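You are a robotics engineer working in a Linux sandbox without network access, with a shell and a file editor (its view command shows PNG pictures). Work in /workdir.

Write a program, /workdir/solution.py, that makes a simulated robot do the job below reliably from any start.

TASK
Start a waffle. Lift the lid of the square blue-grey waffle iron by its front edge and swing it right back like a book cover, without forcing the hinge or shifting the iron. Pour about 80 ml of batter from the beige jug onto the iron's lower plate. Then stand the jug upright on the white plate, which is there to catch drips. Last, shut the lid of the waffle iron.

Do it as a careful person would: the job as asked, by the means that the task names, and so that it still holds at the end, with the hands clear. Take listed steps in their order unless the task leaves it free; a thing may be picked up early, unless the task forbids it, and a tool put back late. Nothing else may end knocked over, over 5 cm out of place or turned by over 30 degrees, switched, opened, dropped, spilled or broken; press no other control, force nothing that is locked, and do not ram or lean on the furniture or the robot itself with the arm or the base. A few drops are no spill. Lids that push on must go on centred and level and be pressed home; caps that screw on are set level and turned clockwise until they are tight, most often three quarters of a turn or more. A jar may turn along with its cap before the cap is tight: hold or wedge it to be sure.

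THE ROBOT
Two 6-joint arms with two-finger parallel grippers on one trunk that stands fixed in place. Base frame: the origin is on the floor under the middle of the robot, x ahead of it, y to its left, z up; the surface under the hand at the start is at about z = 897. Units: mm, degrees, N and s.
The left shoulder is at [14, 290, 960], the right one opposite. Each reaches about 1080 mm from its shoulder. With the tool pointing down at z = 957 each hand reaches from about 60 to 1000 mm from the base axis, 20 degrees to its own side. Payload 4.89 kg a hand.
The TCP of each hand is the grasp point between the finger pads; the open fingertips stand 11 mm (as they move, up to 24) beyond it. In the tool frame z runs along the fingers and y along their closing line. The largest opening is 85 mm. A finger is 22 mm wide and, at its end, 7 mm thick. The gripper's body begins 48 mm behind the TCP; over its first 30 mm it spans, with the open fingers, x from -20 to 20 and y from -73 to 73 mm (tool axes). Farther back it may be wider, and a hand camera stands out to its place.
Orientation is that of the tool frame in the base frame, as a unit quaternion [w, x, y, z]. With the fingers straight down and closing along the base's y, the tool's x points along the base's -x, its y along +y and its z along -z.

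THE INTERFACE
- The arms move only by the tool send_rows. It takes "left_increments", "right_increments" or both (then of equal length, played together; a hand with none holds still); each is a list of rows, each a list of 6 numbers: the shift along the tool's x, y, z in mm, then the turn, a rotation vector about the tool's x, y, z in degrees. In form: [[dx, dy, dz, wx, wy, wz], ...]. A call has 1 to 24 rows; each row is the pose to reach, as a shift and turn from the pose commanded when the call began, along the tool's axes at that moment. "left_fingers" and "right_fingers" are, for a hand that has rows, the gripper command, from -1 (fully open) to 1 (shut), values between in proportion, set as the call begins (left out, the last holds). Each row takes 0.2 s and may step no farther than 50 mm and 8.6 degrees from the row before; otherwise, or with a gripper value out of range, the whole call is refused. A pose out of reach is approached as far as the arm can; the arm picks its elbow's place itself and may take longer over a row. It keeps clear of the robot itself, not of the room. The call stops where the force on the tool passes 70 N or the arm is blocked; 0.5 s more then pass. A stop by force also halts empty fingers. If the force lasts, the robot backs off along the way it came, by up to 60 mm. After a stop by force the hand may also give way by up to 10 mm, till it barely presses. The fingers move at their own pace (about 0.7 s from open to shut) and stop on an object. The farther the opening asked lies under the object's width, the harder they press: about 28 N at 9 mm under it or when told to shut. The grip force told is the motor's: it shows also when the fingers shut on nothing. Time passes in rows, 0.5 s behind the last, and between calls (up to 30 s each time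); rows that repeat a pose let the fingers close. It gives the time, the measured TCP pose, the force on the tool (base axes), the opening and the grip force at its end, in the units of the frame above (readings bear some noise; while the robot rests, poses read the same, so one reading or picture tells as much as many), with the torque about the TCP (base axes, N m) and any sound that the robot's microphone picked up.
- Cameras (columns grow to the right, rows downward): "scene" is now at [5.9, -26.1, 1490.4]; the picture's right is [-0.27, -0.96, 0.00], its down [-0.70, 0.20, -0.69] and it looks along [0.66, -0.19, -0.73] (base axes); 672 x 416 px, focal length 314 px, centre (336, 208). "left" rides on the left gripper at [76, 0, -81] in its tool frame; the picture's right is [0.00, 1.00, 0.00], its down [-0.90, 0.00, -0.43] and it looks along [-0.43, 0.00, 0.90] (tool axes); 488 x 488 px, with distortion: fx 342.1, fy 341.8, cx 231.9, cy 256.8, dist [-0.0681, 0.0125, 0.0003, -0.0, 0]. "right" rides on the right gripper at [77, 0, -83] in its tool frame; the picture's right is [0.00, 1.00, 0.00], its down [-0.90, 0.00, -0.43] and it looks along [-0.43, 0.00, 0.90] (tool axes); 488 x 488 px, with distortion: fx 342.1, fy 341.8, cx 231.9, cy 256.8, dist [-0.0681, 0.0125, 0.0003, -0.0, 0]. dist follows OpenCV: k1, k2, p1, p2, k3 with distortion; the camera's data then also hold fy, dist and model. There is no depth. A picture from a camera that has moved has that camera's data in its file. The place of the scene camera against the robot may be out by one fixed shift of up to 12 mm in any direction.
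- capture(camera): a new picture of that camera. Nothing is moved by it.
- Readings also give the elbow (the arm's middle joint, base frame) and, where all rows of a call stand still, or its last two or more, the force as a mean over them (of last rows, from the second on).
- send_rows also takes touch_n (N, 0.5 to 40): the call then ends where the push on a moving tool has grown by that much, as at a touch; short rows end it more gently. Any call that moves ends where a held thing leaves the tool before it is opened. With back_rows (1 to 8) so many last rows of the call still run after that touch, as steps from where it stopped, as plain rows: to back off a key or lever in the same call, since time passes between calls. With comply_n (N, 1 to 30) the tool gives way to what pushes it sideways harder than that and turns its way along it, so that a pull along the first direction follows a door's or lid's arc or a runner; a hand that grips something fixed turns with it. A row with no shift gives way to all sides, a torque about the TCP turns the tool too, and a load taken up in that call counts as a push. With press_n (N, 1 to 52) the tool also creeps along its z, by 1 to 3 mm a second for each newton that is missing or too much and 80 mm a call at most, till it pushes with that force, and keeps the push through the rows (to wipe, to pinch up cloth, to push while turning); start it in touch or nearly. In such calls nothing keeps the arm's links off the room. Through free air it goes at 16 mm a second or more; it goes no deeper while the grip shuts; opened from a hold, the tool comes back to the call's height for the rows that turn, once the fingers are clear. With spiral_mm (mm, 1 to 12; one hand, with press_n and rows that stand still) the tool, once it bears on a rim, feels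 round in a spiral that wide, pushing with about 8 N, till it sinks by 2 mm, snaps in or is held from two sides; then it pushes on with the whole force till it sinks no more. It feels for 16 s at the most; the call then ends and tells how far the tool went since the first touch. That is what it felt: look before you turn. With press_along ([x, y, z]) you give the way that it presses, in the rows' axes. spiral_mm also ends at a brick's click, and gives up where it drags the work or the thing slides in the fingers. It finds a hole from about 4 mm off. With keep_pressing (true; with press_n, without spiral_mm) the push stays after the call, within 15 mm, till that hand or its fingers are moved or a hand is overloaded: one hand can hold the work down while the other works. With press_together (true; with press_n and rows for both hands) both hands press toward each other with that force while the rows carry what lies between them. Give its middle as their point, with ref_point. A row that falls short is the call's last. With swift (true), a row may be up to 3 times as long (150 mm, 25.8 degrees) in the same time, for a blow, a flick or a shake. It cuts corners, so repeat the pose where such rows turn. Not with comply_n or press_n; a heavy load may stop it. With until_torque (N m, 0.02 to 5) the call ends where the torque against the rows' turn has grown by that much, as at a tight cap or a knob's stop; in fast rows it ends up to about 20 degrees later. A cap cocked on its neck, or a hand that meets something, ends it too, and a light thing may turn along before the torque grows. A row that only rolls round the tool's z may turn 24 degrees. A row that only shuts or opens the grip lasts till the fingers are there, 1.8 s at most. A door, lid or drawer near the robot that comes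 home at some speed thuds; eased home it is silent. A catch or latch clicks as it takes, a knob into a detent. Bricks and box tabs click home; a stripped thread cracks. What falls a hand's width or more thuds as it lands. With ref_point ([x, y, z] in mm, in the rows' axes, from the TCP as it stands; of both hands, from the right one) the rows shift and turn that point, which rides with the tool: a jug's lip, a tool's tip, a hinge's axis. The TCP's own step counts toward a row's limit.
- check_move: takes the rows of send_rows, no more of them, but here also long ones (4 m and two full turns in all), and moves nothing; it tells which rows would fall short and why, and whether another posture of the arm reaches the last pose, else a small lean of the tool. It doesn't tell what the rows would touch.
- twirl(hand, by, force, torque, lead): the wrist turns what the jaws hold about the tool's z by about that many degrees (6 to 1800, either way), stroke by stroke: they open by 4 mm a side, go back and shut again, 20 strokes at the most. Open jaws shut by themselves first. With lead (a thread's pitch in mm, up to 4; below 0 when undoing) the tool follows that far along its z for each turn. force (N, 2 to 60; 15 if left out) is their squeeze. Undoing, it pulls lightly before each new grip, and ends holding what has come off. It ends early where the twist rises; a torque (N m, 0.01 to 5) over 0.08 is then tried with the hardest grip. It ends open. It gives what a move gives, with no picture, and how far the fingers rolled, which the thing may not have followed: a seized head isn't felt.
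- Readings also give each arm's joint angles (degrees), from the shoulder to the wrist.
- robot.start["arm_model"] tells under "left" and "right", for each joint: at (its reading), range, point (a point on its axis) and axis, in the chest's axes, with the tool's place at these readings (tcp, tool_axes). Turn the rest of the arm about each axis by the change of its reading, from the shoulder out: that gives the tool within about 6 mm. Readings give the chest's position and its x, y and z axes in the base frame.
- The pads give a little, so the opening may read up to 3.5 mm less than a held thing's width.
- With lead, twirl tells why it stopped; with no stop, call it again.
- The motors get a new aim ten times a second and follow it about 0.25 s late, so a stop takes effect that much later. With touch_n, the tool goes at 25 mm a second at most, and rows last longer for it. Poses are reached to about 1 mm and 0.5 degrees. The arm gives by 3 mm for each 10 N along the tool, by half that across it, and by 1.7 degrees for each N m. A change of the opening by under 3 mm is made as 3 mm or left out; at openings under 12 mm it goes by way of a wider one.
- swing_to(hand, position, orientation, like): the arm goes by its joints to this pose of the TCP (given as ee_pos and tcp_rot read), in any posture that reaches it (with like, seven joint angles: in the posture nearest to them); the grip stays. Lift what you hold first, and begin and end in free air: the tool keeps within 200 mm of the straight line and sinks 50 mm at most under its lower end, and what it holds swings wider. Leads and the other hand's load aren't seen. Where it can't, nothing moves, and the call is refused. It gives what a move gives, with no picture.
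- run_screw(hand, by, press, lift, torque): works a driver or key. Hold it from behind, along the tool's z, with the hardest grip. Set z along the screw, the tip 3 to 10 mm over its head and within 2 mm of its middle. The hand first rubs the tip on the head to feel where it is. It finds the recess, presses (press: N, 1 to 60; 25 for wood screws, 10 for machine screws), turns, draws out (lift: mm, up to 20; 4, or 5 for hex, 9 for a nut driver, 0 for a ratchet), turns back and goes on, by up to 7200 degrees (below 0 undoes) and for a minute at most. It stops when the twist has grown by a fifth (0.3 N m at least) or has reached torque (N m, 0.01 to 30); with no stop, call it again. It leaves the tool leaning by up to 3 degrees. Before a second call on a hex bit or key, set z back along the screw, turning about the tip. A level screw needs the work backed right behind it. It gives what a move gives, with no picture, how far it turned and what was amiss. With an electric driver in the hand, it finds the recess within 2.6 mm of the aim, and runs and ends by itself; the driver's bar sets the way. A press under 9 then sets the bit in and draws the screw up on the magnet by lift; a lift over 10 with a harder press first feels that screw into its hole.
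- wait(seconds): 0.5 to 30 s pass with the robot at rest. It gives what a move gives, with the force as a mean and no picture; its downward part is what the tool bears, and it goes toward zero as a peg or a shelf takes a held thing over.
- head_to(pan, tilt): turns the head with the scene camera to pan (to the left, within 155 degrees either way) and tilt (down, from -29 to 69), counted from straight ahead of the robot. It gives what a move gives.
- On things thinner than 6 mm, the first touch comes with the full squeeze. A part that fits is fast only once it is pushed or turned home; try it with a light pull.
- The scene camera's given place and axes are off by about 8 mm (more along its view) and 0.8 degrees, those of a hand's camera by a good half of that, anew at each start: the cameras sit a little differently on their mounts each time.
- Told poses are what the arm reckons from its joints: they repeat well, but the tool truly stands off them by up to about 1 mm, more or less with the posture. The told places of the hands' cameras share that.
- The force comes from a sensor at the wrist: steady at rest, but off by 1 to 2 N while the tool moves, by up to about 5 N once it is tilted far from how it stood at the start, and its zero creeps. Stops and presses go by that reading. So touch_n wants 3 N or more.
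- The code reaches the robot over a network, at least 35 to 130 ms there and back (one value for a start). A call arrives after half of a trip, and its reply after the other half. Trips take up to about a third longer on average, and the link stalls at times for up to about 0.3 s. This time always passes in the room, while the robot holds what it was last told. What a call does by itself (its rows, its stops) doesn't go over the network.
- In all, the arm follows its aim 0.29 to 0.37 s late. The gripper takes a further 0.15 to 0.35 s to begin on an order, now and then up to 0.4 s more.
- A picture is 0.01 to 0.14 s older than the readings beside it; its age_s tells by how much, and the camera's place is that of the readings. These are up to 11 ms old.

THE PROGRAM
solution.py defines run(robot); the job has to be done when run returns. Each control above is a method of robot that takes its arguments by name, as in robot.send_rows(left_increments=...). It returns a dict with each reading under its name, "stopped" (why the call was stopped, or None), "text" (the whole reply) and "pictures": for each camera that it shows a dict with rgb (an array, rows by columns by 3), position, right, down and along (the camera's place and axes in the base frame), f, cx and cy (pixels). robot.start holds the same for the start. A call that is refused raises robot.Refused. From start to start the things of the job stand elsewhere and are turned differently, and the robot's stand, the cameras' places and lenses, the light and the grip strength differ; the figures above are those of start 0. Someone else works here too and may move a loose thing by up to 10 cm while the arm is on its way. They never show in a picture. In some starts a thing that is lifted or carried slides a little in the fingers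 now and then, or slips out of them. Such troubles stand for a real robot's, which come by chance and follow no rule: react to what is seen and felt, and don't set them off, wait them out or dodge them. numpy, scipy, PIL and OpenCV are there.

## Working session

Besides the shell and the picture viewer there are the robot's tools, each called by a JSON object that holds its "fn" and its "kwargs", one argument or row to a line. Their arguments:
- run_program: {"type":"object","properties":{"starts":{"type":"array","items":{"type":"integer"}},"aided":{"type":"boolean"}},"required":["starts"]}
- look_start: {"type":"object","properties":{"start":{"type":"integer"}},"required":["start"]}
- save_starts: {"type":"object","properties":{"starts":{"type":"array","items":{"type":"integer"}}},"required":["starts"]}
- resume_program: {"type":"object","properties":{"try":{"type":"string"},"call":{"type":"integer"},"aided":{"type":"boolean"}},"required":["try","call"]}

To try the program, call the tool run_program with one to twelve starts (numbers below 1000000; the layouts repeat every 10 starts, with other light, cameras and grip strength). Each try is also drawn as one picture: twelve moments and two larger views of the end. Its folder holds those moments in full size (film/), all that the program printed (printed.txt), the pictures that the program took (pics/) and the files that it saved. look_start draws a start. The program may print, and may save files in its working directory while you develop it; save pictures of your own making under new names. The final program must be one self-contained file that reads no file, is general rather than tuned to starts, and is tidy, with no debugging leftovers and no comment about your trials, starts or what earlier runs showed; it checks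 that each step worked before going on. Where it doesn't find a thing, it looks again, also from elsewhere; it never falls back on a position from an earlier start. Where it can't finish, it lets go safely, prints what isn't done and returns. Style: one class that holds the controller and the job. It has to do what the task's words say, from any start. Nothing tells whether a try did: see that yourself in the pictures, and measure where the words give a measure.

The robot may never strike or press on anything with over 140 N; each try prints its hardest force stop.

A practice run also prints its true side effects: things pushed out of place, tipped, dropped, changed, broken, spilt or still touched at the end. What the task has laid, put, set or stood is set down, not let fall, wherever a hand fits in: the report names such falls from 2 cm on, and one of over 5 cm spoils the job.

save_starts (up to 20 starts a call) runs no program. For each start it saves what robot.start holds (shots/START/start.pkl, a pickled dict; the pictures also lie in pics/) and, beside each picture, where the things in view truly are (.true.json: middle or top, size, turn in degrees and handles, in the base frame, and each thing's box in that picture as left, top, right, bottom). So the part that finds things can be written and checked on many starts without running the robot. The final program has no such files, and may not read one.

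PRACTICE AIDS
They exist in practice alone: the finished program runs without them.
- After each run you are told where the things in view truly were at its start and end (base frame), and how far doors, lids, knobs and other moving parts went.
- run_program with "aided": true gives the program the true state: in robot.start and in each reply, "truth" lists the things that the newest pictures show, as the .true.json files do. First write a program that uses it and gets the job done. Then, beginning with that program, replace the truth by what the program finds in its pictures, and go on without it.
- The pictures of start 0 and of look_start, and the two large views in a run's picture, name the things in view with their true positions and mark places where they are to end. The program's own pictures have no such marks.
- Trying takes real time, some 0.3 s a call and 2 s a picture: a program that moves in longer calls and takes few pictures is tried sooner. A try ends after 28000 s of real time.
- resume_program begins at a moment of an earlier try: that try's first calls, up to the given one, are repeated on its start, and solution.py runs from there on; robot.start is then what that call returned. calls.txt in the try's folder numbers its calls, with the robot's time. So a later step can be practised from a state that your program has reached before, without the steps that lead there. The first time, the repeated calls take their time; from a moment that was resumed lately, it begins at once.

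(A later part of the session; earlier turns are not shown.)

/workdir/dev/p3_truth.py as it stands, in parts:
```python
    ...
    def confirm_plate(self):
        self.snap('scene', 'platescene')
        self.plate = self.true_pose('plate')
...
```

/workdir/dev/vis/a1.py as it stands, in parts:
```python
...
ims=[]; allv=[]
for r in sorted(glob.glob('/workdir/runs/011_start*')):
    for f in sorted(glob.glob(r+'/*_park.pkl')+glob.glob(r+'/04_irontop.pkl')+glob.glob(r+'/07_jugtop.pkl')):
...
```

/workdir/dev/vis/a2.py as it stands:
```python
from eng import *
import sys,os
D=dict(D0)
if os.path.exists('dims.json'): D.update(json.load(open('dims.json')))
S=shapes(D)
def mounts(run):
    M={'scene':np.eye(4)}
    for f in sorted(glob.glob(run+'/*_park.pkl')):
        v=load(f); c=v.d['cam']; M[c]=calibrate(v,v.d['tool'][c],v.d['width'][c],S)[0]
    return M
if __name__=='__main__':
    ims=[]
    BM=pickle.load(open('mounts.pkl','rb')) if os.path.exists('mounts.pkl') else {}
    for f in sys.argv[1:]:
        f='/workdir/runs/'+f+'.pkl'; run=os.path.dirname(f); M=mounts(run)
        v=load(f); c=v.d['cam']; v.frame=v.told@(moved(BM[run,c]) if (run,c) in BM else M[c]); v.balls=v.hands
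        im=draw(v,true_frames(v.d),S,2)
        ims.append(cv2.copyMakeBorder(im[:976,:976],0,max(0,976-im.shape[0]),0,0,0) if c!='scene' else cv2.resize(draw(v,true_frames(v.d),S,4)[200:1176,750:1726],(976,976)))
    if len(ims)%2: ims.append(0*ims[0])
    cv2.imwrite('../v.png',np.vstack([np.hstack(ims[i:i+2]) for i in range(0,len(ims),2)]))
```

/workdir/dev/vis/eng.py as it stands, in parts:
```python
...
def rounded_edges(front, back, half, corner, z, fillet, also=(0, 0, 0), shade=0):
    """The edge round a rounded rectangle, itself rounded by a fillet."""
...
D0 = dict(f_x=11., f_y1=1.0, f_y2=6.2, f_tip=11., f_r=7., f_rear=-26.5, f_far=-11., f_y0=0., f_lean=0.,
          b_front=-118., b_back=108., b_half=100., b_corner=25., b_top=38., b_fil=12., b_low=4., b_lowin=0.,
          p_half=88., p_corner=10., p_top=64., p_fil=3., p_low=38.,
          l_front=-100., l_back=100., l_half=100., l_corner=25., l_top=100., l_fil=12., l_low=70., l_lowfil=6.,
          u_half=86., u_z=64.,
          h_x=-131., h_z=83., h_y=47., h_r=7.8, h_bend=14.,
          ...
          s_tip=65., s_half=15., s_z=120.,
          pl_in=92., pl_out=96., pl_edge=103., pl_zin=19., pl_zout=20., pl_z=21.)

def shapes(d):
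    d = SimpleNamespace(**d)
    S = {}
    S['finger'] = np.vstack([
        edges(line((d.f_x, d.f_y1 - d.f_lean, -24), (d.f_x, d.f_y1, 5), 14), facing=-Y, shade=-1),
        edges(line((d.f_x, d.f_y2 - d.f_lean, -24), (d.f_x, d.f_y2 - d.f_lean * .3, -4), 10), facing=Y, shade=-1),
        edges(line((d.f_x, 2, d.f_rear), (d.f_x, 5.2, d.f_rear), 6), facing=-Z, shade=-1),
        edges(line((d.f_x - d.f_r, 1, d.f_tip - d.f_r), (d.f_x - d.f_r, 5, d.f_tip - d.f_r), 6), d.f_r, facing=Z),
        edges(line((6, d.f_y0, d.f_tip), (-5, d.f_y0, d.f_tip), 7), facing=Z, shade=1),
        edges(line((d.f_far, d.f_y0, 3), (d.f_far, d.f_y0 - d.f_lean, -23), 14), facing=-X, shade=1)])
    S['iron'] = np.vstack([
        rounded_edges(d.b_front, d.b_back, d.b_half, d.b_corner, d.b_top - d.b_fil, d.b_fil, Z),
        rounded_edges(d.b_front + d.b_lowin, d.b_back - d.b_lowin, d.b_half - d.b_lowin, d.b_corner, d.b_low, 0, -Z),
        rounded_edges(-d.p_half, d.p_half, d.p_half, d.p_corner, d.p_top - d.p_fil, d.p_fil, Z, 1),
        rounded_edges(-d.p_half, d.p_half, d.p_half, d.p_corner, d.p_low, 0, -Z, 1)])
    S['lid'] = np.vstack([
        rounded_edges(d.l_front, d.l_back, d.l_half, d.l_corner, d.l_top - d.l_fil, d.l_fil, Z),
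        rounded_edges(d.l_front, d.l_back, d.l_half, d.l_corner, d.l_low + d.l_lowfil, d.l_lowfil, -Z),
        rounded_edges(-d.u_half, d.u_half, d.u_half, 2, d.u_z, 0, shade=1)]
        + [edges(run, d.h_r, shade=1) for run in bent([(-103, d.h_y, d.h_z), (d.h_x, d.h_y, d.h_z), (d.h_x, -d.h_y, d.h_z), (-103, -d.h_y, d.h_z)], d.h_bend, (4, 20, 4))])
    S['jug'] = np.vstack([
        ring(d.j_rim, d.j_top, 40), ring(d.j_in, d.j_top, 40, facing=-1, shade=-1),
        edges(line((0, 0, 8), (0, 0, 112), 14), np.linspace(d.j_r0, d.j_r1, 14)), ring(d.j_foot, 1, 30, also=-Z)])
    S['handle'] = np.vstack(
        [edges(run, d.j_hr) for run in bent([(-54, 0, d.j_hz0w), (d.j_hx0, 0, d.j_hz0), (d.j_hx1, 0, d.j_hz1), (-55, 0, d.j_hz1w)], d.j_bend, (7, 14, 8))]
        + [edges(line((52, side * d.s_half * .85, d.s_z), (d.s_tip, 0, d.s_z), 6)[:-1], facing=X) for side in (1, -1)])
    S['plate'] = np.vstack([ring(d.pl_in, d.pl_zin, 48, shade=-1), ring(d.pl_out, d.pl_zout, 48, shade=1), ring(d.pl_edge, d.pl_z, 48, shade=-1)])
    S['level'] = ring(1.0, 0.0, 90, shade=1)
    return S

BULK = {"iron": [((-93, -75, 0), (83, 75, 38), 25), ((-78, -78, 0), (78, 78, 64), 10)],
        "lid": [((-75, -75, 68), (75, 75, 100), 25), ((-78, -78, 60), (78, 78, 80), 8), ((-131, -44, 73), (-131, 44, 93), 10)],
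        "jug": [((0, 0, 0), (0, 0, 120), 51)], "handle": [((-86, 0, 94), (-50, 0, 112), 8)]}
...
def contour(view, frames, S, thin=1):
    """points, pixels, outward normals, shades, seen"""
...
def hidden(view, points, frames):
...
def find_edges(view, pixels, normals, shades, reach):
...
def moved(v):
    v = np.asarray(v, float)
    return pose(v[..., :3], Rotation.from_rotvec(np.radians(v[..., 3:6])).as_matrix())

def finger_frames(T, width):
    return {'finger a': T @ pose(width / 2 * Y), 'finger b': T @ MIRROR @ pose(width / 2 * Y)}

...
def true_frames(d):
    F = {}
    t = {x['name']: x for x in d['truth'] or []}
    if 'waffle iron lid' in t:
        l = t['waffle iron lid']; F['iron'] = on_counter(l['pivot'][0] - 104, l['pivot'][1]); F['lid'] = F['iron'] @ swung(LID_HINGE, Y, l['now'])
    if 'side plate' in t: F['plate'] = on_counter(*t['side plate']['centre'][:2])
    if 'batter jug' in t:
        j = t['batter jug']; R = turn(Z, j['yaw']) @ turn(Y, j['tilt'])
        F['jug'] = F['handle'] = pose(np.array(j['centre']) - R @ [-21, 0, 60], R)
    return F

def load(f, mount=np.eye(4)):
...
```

View /workdir/dev/v.png

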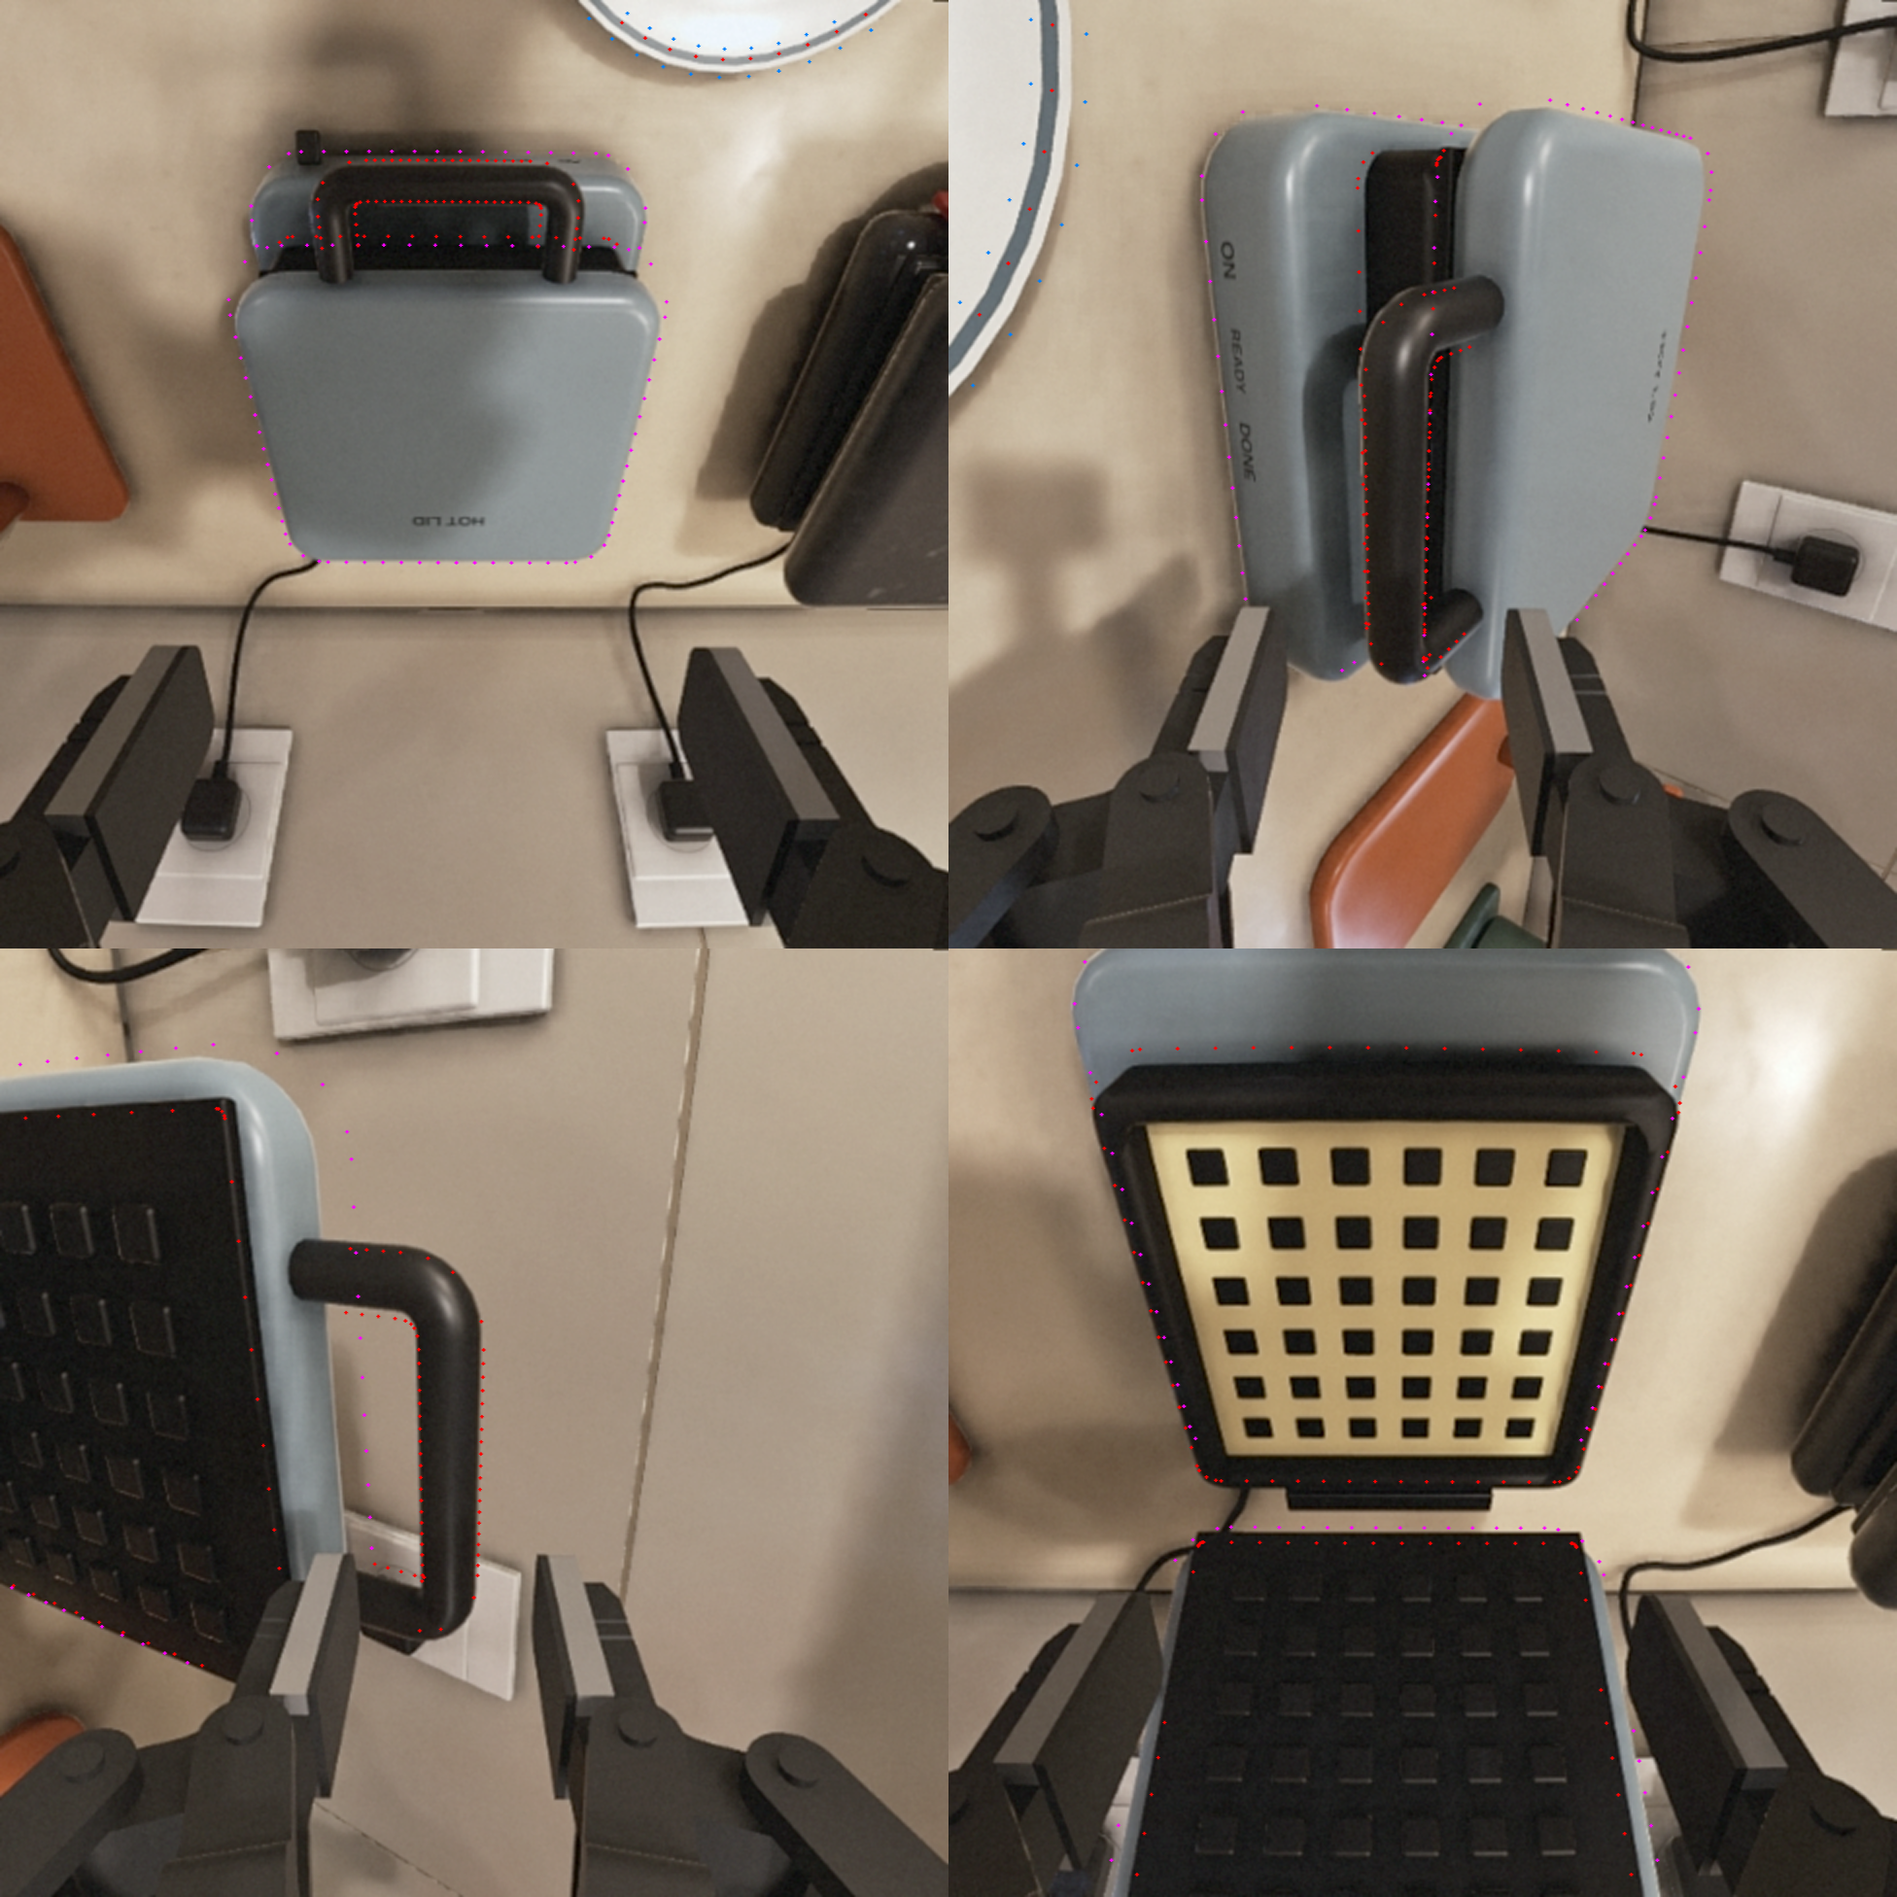

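```bash
cd /workdir/dev/vis; python3 - <<'EOF'
s=open('eng.py').read()
s=s.replace("p_half=88., p_corner=10., p_top=64., p_fil=3., p_low=38.,","p_half=88., p_front=-88., p_back=90., p_corner=12., p_top=64., p_fil=4., p_low=44.,")
s=s.replace("rounded_edges(-d.p_half, d.p_half, d.p_half,","rounded_edges(d.p_front, d.p_back, d.p_half,")
s=s.replace("l_front=-100., l_back=100., l_half=100.,","l_front=-92., l_back=98., l_half=97.,")
s=s.replace("u_half=86., u_z=64.,","u_half=88., u_front=-88., u_back=88., u_z=64.,")
s=s.replace("rounded_edges(-d.u_half, d.u_half, d.u_half,","rounded_edges(d.u_front, d.u_back, d.u_half,")
s=s.replace("b_top=38.","b_top=44.").replace("b_half=100.","b_half=99.").replace("pl_in=92., pl_out=96., pl_edge=103.","pl_in=93.5, pl_out=97., pl_edge=100.5")
s=s.replace("(-103, d.h_y, d.h_z)","(-97, d.h_y, d.h_z)").replace("(-103, -d.h_y, d.h_z)","(-97, -d.h_y, d.h_z)").replace("d.h_bend, (4, 20, 4)","d.h_bend, (6, 20, 6)")
s=s.replace('"lid": [((-75, -75, 68), (75, 75, 100), 25)','"lid": [((-67, -72, 68), (73, 72, 100), 25)').replace('((-93, -75, 0), (83, 75, 38), 25)','((-93, -74, 0), (83, 74, 44), 25)')
open('eng.py','w').write(s)
EOF
python3 a2.py 011_start1/07_jugtop 011_start1/08_jugpre 011_start3/17_jugtop 011_start1/03_survey
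```

```text
(no output)
```

View /workdir/dev/v.png

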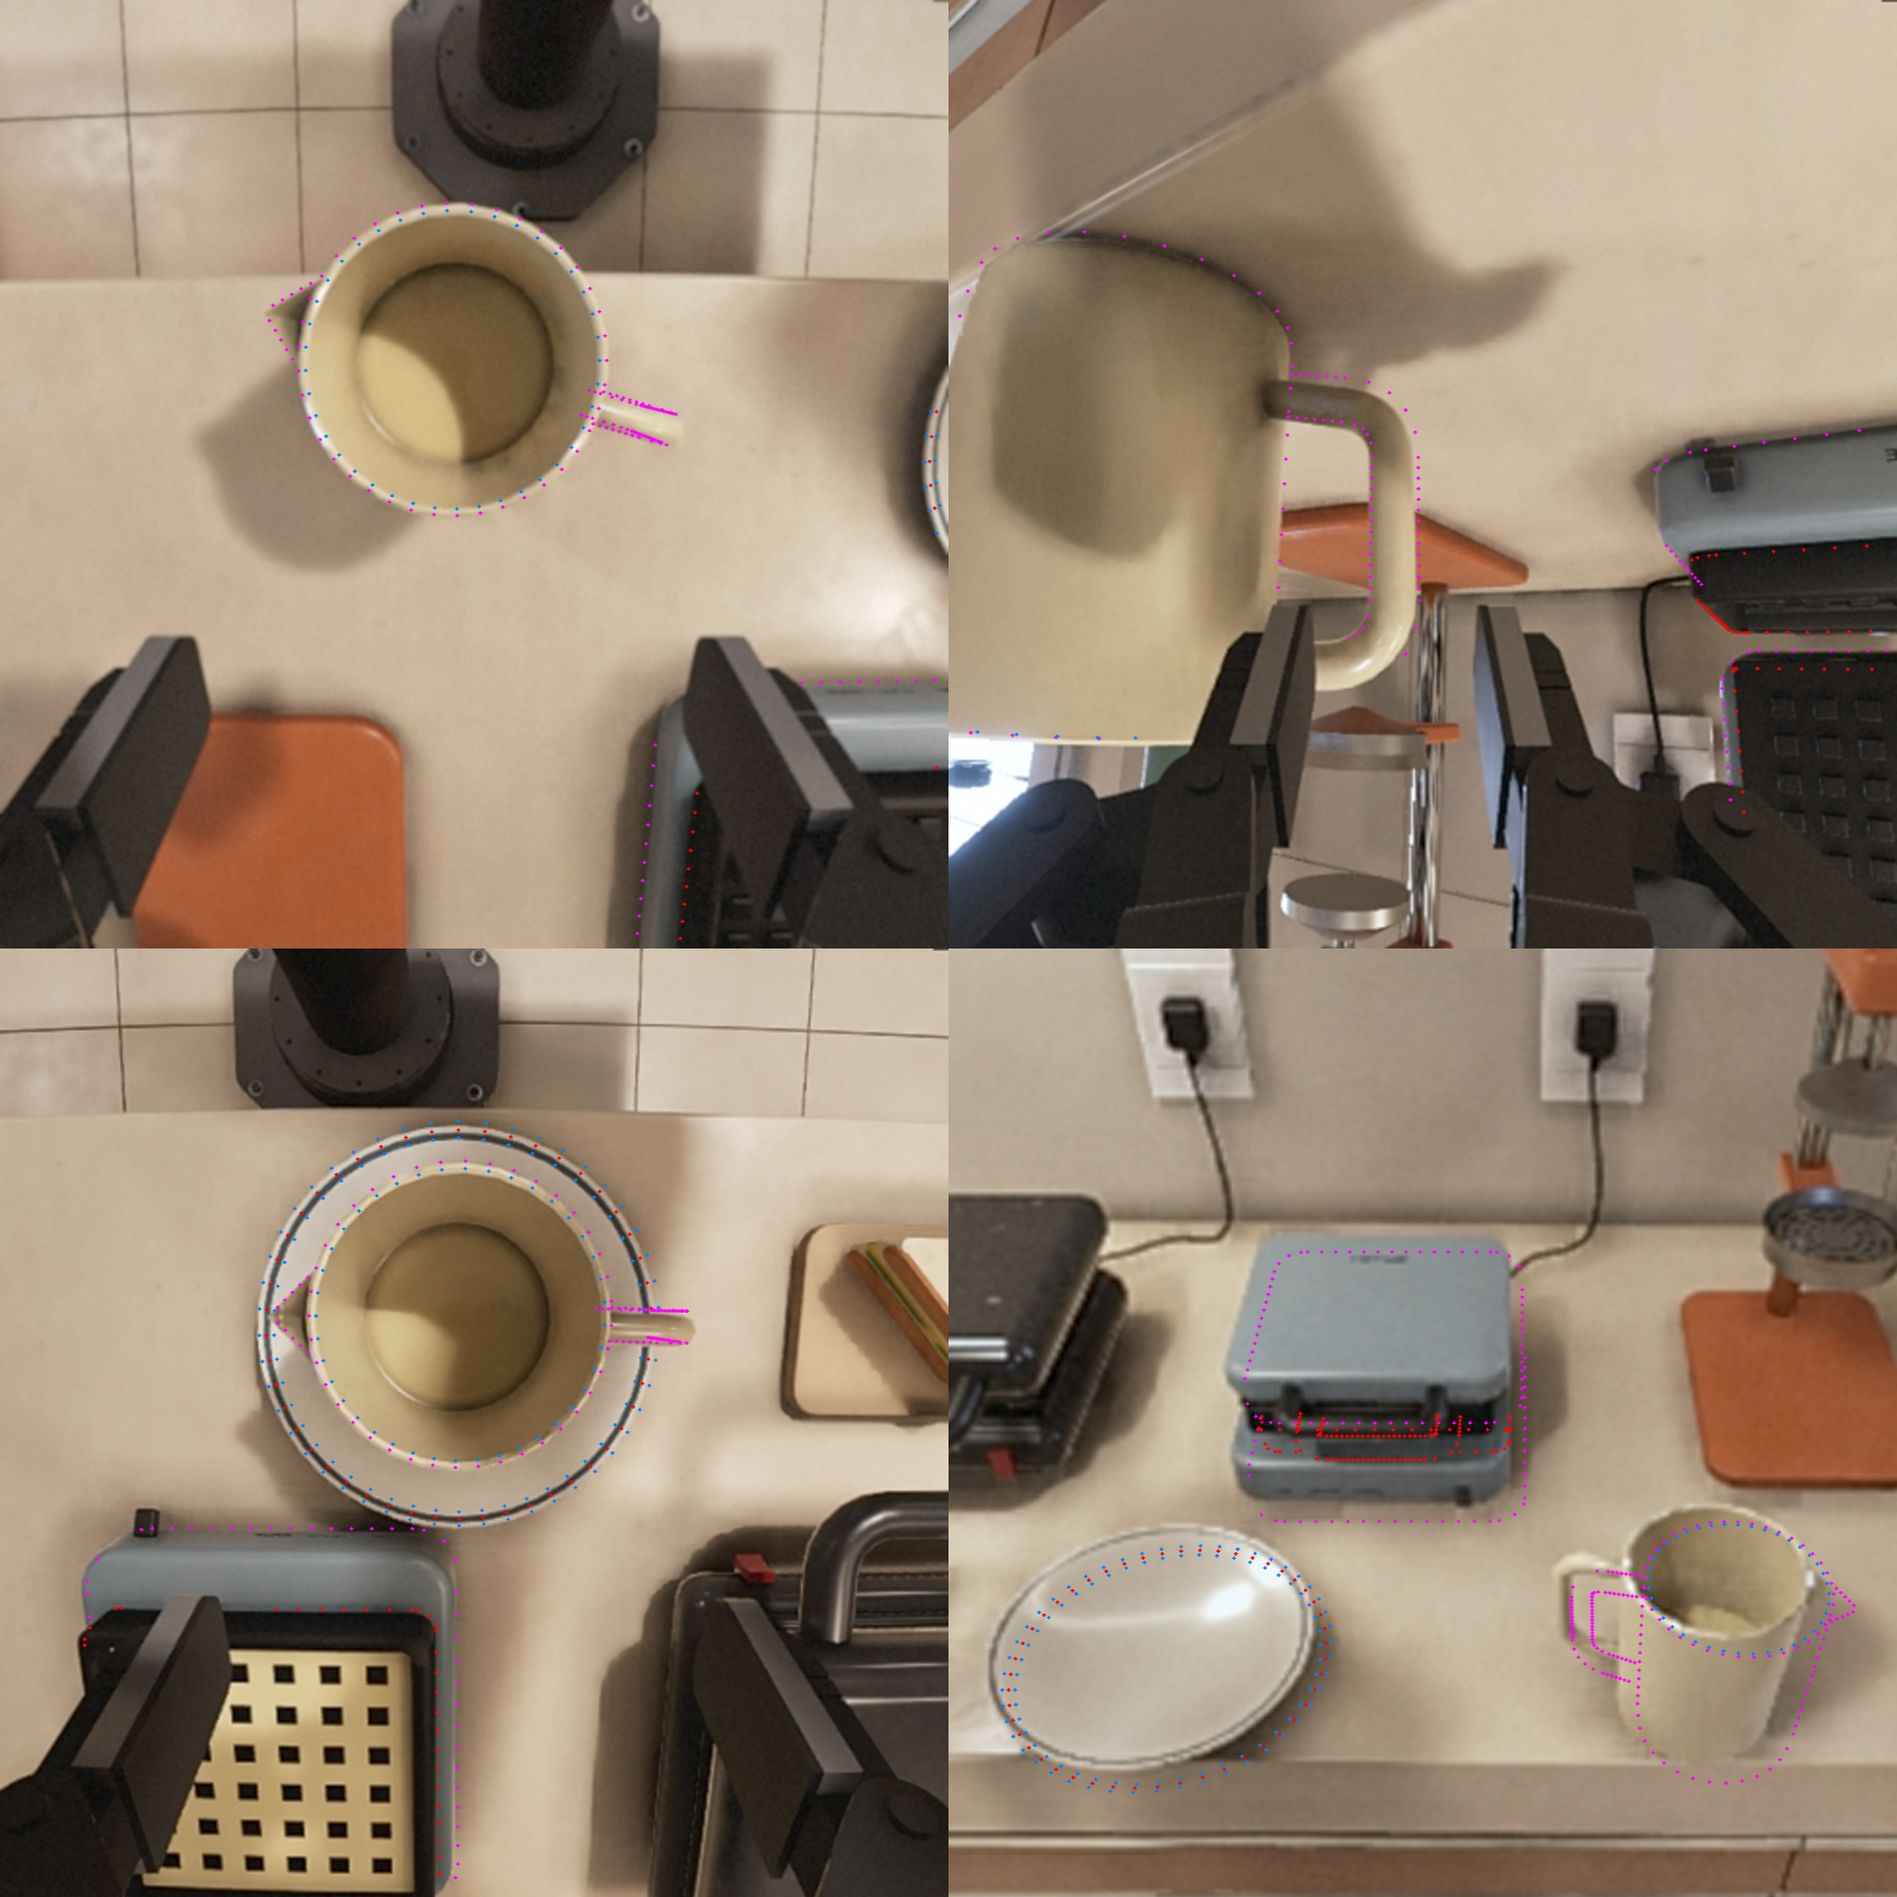

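```bash
cd /workdir/dev/vis; cat > ba.py <<'EOF'
from eng import *
from a2 import mounts, D
import os,sys
files=[]
for r in sorted(glob.glob('/workdir/runs/011_start*')):
    for f in sorted(glob.glob(r+'/*.pkl')):
        if any(t in f for t in ('survey','platescene','placed','again')): continue
        if 'start9' in f and int(os.path.basename(f)[:2])>8: continue
        files.append((r,f))
for f in glob.glob('/workdir/runs/01[45]_start9/*pre*.pkl'): files.append(('/workdir/runs/011_start9',f))
M0={r:mounts(r) for r in {r for r,_ in files}}
def vec(T): return np.r_[T[:3,3],np.degrees(Rotation.from_matrix(T[:3,:3]).as_rotvec())]
V=[]
for r,f in files:
    v=load(f); v.key=(r,v.d['cam']); v.off=np.zeros(6); v.grain=None; v.rgb=None; v.d['pic']=None
    F=true_frames(v.d)
    if v.d['holder'] and 'jug' in F:
        v.extra={'jug':F.pop('jug'),'handle':F.pop('handle')}
    else: v.extra={}
    if 'iron' in F:
        t={x['name']:x for x in v.d['truth']}
        if 'waffle iron' not in t or abs(t['waffle iron']['yaw']+90)>.2: F.pop('iron');F.pop('lid')
    v.F=F; c=v.d['cam']
    v.G=finger_frames(v.d['tool'][c],v.d['width'][c]) if v.d['width'][c]>84 else {}
    V.append(v)
keys=sorted({v.key for v in V}); MV={k:vec(M0[k[0]][k[1]]) for k in keys}
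fixed={'f_x','j_top','f_far'}
names=[n for n in D if n not in fixed]; D1=dict(D); nd=len(names)
sp_m=np.array([4,4,6,.45,.45,.45]); sp_o=np.array([.5,.5,.5,.07,.07,.07])
for it,reach in enumerate([5,4,3,3,2,2,1.5,1.5,1,1,1]):
    S=shapes(D1); Sd=[shapes({**D1,n:D1[n]+.02}) for n in names]
    N=nd+6*len(keys)+6*len(V); H=np.zeros((N,N)); g=np.zeros(N); stat={}
    for i,v in enumerate(V):
        for F,world in ((v.F,1),(v.G,0)):
          for nm,T in F.items():
            fr={nm:T}; base=nm.split()[0]
            def cam(m,o): return v.told@moved(m)@moved(o*world)
            v.frame=cam(MV[v.key],v.off); v.balls=v.hands if world else None
            pts,px,nr,sh,seen=contour(v,fr,S); use=np.flatnonzero(seen)
            if len(use)<5: continue
            use=use[~hidden(v,pts[use],{**v.F,**v.extra} if world else {})]
            if len(use)<5: continue
            rc=min(reach,3) if not world else reach
            off,w=find_edges(v,px[use],nr[use],sh[use],rc)
            w=w/(1+(off/(0.7*rc))**2)**2
            cols=[];J=[]
            for k,s in enumerate(Sd):
                if np.abs(s[base]-S[base]).max()>0:
                    cols.append(k); J.append(((contour(v,fr,s)[1][use]-px[use])*nr[use]).sum(1)/.02)
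            for k in range(6):
                e=np.eye(6)[k]*.01
                v.frame=cam(MV[v.key]+e,v.off); j=((contour(v,fr,S)[1][use]-px[use])*nr[use]).sum(1)/.01
                cols.append(nd+6*keys.index(v.key)+k); J.append(j)
                if world: cols.append(nd+6*len(keys)+6*i+k); J.append(j)
            J=np.array(J).T
            H[np.ix_(cols,cols)]+=J.T@(w[:,None]*J); g[cols]+=J.T@(w*off)
            s=stat.setdefault(base,[0,0,0]); s[0]+=len(use); s[1]+=(np.abs(off)<1).sum(); s[2]+=(np.abs(off)<.5).sum()
    pr=np.r_[np.full(nd,4.),np.tile(sp_m,len(keys)),np.tile(sp_o,len(V))]
    x=np.r_[[D1[n]-D0[n] for n in names],np.concatenate([MV[k] for k in keys]),np.concatenate([v.off for v in V])]
    step=np.linalg.solve(H+np.diag(1/pr**2),g-x/pr**2)
    for k,n in enumerate(names): D1[n]+=step[k]
    for k,key in enumerate(keys): MV[key]=MV[key]+step[nd+6*k:nd+6*k+6]
    for i,v in enumerate(V): v.off=v.off+step[nd+6*len(keys)+6*i:][:6]
    print(it,reach,{k:(s[0],round(s[1]/s[0],2),round(s[2]/s[0],2)) for k,s in stat.items()},flush=True)
print({n:round(float(x),2) for n,x in D1.items()})
for k in keys: print(k[0][-7:],k[1],MV[k].round(2))
print('offsets',np.array([v.off for v in V]).mean(0).round(2),np.array([v.off for v in V]).std(0).round(2))
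json.dump(D1,open('dims.json','w')); pickle.dump(MV,open('mounts.pkl','wb'))
EOF
time python3 ba.py
```

```text
0 5 {'iron': (6620, np.float64(0.3), np.float64(0.16)), 'lid': (7328, np.float64(0.28), np.float64(0.14)), 'plate': (5148, np.float64(0.39), np.float64(0.2)), 'finger': (7623, np.float64(0.68), np.float64(0.44)), 'jug': (2292, np.float64(0.36), np.float64(0.18)), 'handle': (1829, np.float64(0.37), np.float64(0.18))}
1 4 {'iron': (6646, np.float64(0.6), np.float64(0.36)), 'lid': (7349, np.float64(0.59), np.float64(0.38)), 'plate': (5159, np.float64(0.81), np.float64(0.64)), 'finger': (7623, np.float64(0.82), np.float64(0.58)), 'jug': (2301, np.float64(0.51), np.float64(0.29)), 'handle': (1756, np.float64(0.61), np.float64(0.4))}
2 3 {'iron': (6607, np.float64(0.71), np.float64(0.49)), 'lid': (7305, np.float64(0.71), np.float64(0.5)), 'plate': (5164, np.float64(0.9), np.float64(0.8)), 'finger': (7623, np.float64(0.84), np.float64(0.6)), 'jug': (2295, np.float64(0.61), np.float64(0.37)), 'handle': (1746, np.float64(0.69), np.float64(0.45))}
3 3 {'iron': (6585, np.float64(0.74), np.float64(0.54)), 'lid': (7323, np.float64(0.73), np.float64(0.53)), 'plate': (5164, np.float64(0.93), np.float64(0.84)), 'finger': (7622, np.float64(0.84), np.float64(0.61)), 'jug': (2298, np.float64(0.67), np.float64(0.41)), 'handle': (1742, np.float64(0.7), np.float64(0.47))}
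4 2 {'iron': (6577, np.float64(0.75), np.float64(0.55)), 'lid': (7340, np.float64(0.74), np.float64(0.54)), 'plate': (5160, np.float64(0.93), np.float64(0.85)), 'finger': (7622, np.float64(0.85), np.float64(0.61)), 'jug': (2292, np.float64(0.71), np.float64(0.43)), 'handle': (1743, np.float64(0.72), np.float64(0.48))}
5 2 {'iron': (6588, np.float64(0.75), np.float64(0.57)), 'lid': (7394, np.float64(0.74), np.float64(0.56)), 'plate': (5163, np.float64(0.93), np.float64(0.85)), 'finger': (7622, np.float64(0.84), np.float64(0.62)), 'jug': (2290, np.float64(0.73), np.float64(0.47)), 'handle': (1743, np.float64(0.73), np.float64(0.49))}
6 1.5 {'iron': (6589, np.float64(0.75), np.float64(0.57)), 'lid': (7405, np.float64(0.74), np.float64(0.58)), 'plate': (5162, np.float64(0.93), np.float64(0.86)), 'finger': (7622, np.float64(0.84), np.float64(0.63)), 'jug': (2282, np.float64(0.74), np.float64(0.5)), 'handle': (1743, np.float64(0.73), np.float64(0.5))}
7 1.5 {'iron': (6589, np.float64(0.75), np.float64(0.58)), 'lid': (7448, np.float64(0.74), np.float64(0.59)), 'plate': (5162, np.float64(0.93), np.float64(0.86)), 'finger': (7622, np.float64(0.84), np.float64(0.63)), 'jug': (2276, np.float64(0.75), np.float64(0.53)), 'handle': (1745, np.float64(0.73), np.float64(0.5))}
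8 1 {'iron': (6591, np.float64(0.74), np.float64(0.58)), 'lid': (7444, np.float64(0.74), np.float64(0.59)), 'plate': (5164, np.float64(0.93), np.float64(0.86)), 'finger': (7622, np.float64(0.84), np.float64(0.63)), 'jug': (2272, np.float64(0.74), np.float64(0.54)), 'handle': (1747, np.float64(0.73), np.float64(0.5))}
9 1 {'iron': (6599, np.float64(0.74), np.float64(0.58)), 'lid': (7450, np.float64(0.73), np.float64(0.59)), 'plate': (5165, np.float64(0.93), np.float64(0.86)), 'finger': (7622, np.float64(0.83), np.float64(0.63)), 'jug': (2270, np.float64(0.74), np.float64(0.54)), 'handle': (1749, np.float64(0.72), np.float64(0.51))}
10 1 {'iron': (6588, np.float64(0.74), np.float64(0.58)), 'lid': (7449, np.float64(0.73), np.float64(0.59)), 'plate': (5163, np.float64(0.93), np.float64(0.86)), 'finger': (7622, np.float64(0.83), np.float64(0.63)), 'jug': (2269, np.float64(0.74), np.float64(0.54)), 'handle': (1751, np.float64(0.72), np.float64(0.51))}
{'f_x': 11.0, 'f_y1': 1.62, 'f_y2': 6.74, 'f_tip': 11.33, 'f_r': 5.21, 'f_rear': -26.21, 'f_far': -11.0, 'f_y0': 0.21, 'f_lean': 0.01, 'b_front': -117.36, 'b_back': 110.16, 'b_half': 99.11, 'b_corner': 23.89, 'b_top': 40.32, 'b_fil': 8.28, 'b_low': 4.55, 'b_lowin': 0.08, 'p_half': 89.94, 'p_front': -85.83, 'p_back': 93.6, 'p_corner': 13.0, 'p_top': 63.09, 'p_fil': 4.17, 'p_low': 39.77, 'l_front': -89.27, 'l_back': 98.26, 'l_half': 99.0, 'l_corner': 24.68, 'l_top': 97.27, 'l_fil': 8.3, 'l_low': 70.72, 'l_lowfil': 5.17, 'u_half': 89.93, 'u_front': -87.72, 'u_back': 93.8, 'u_z': 66.56, 'h_x': -130.66, 'h_z': 82.85, 'h_y': 50.31, 'h_r': 7.62, 'h_bend': 14.37, 'j_rim': 51.91, 'j_in': 48.69, 'j_top': 120.0, 'j_r0': 47.41, 'j_r1': 51.28, 'j_foot': 45.92, 'j_hr': 5.73, 'j_hx0': -84.13, 'j_hx1': -87.82, 'j_hz0': 35.64, 'j_hz1': 98.32, 'j_hz0w':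 29.75, 'j_hz1w': 103.59, 'j_bend': 14.97, 's_tip': 64.66, 's_half': 15.33, 's_z': 121.12, 'pl_in': 93.88, 'pl_out': 97.16, 'pl_edge': 100.24, 'pl_zin': 20.34, 'pl_zout': 20.99, 'pl_z': 21.05}
_start1 left [ 1.57 -4.03  0.45  0.03 -0.35 -0.07]
_start1 right [ 1.6  -1.89  3.02  0.18 -0.2   0.1 ]
start10 left [-2.54  2.76 -4.4  -0.45 -0.04 -0.47]
start10 right [-2.06 -0.5   4.38  0.3   0.12 -0.17]
_start3 left [-2.66 -4.65  0.21  0.12  0.08 -0.55]
_start3 right [-4.26 -1.83  2.55  0.54  0.19  0.06]
_start5 left [-2.04 -1.05  4.62 -0.07  0.4  -0.11]
_start5 right [-2.3  -0.48  9.32  0.61  0.46  0.43]
_start6 left [-1.91  1.3   2.79 -0.34  0.41  0.01]
_start6 right [ 5.42  0.83 -6.43 -0.37 -0.21  0.27]
_start7 left [ 0.69  3.48 -0.06 -0.32 -0.09  0.39]
_start7 right [ 2.97 -0.7  10.24  0.32 -0.54  0.2 ]
_start8 left [ 1.71 -3.77 -4.6  -0.18  0.03  0.2 ]
_start8 right [-0.23 -0.27 -7.22 -0.23  0.    0.52]
_start9 left [ -7.39   1.46 -11.72   0.09  -0.13  -0.16]
_start9 right [ 0.49 -1.54 -1.57 -0.4   0.38  0.07]
offsets [ 0.03  0.01  0.01 -0.    0.    0.  ] [0.31 0.28 0.24 0.03 0.03 0.02]
real	0m42.752s
user	0m41.595s
sys	0m1.455s
```

```bash
cd /workdir/dev/vis; python3 a2.py 011_start5/04_irontop 011_start5/05_ironpre 011_start5/19_ironpre 011_start5/08_jugpre
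```

```text
(no output)
```

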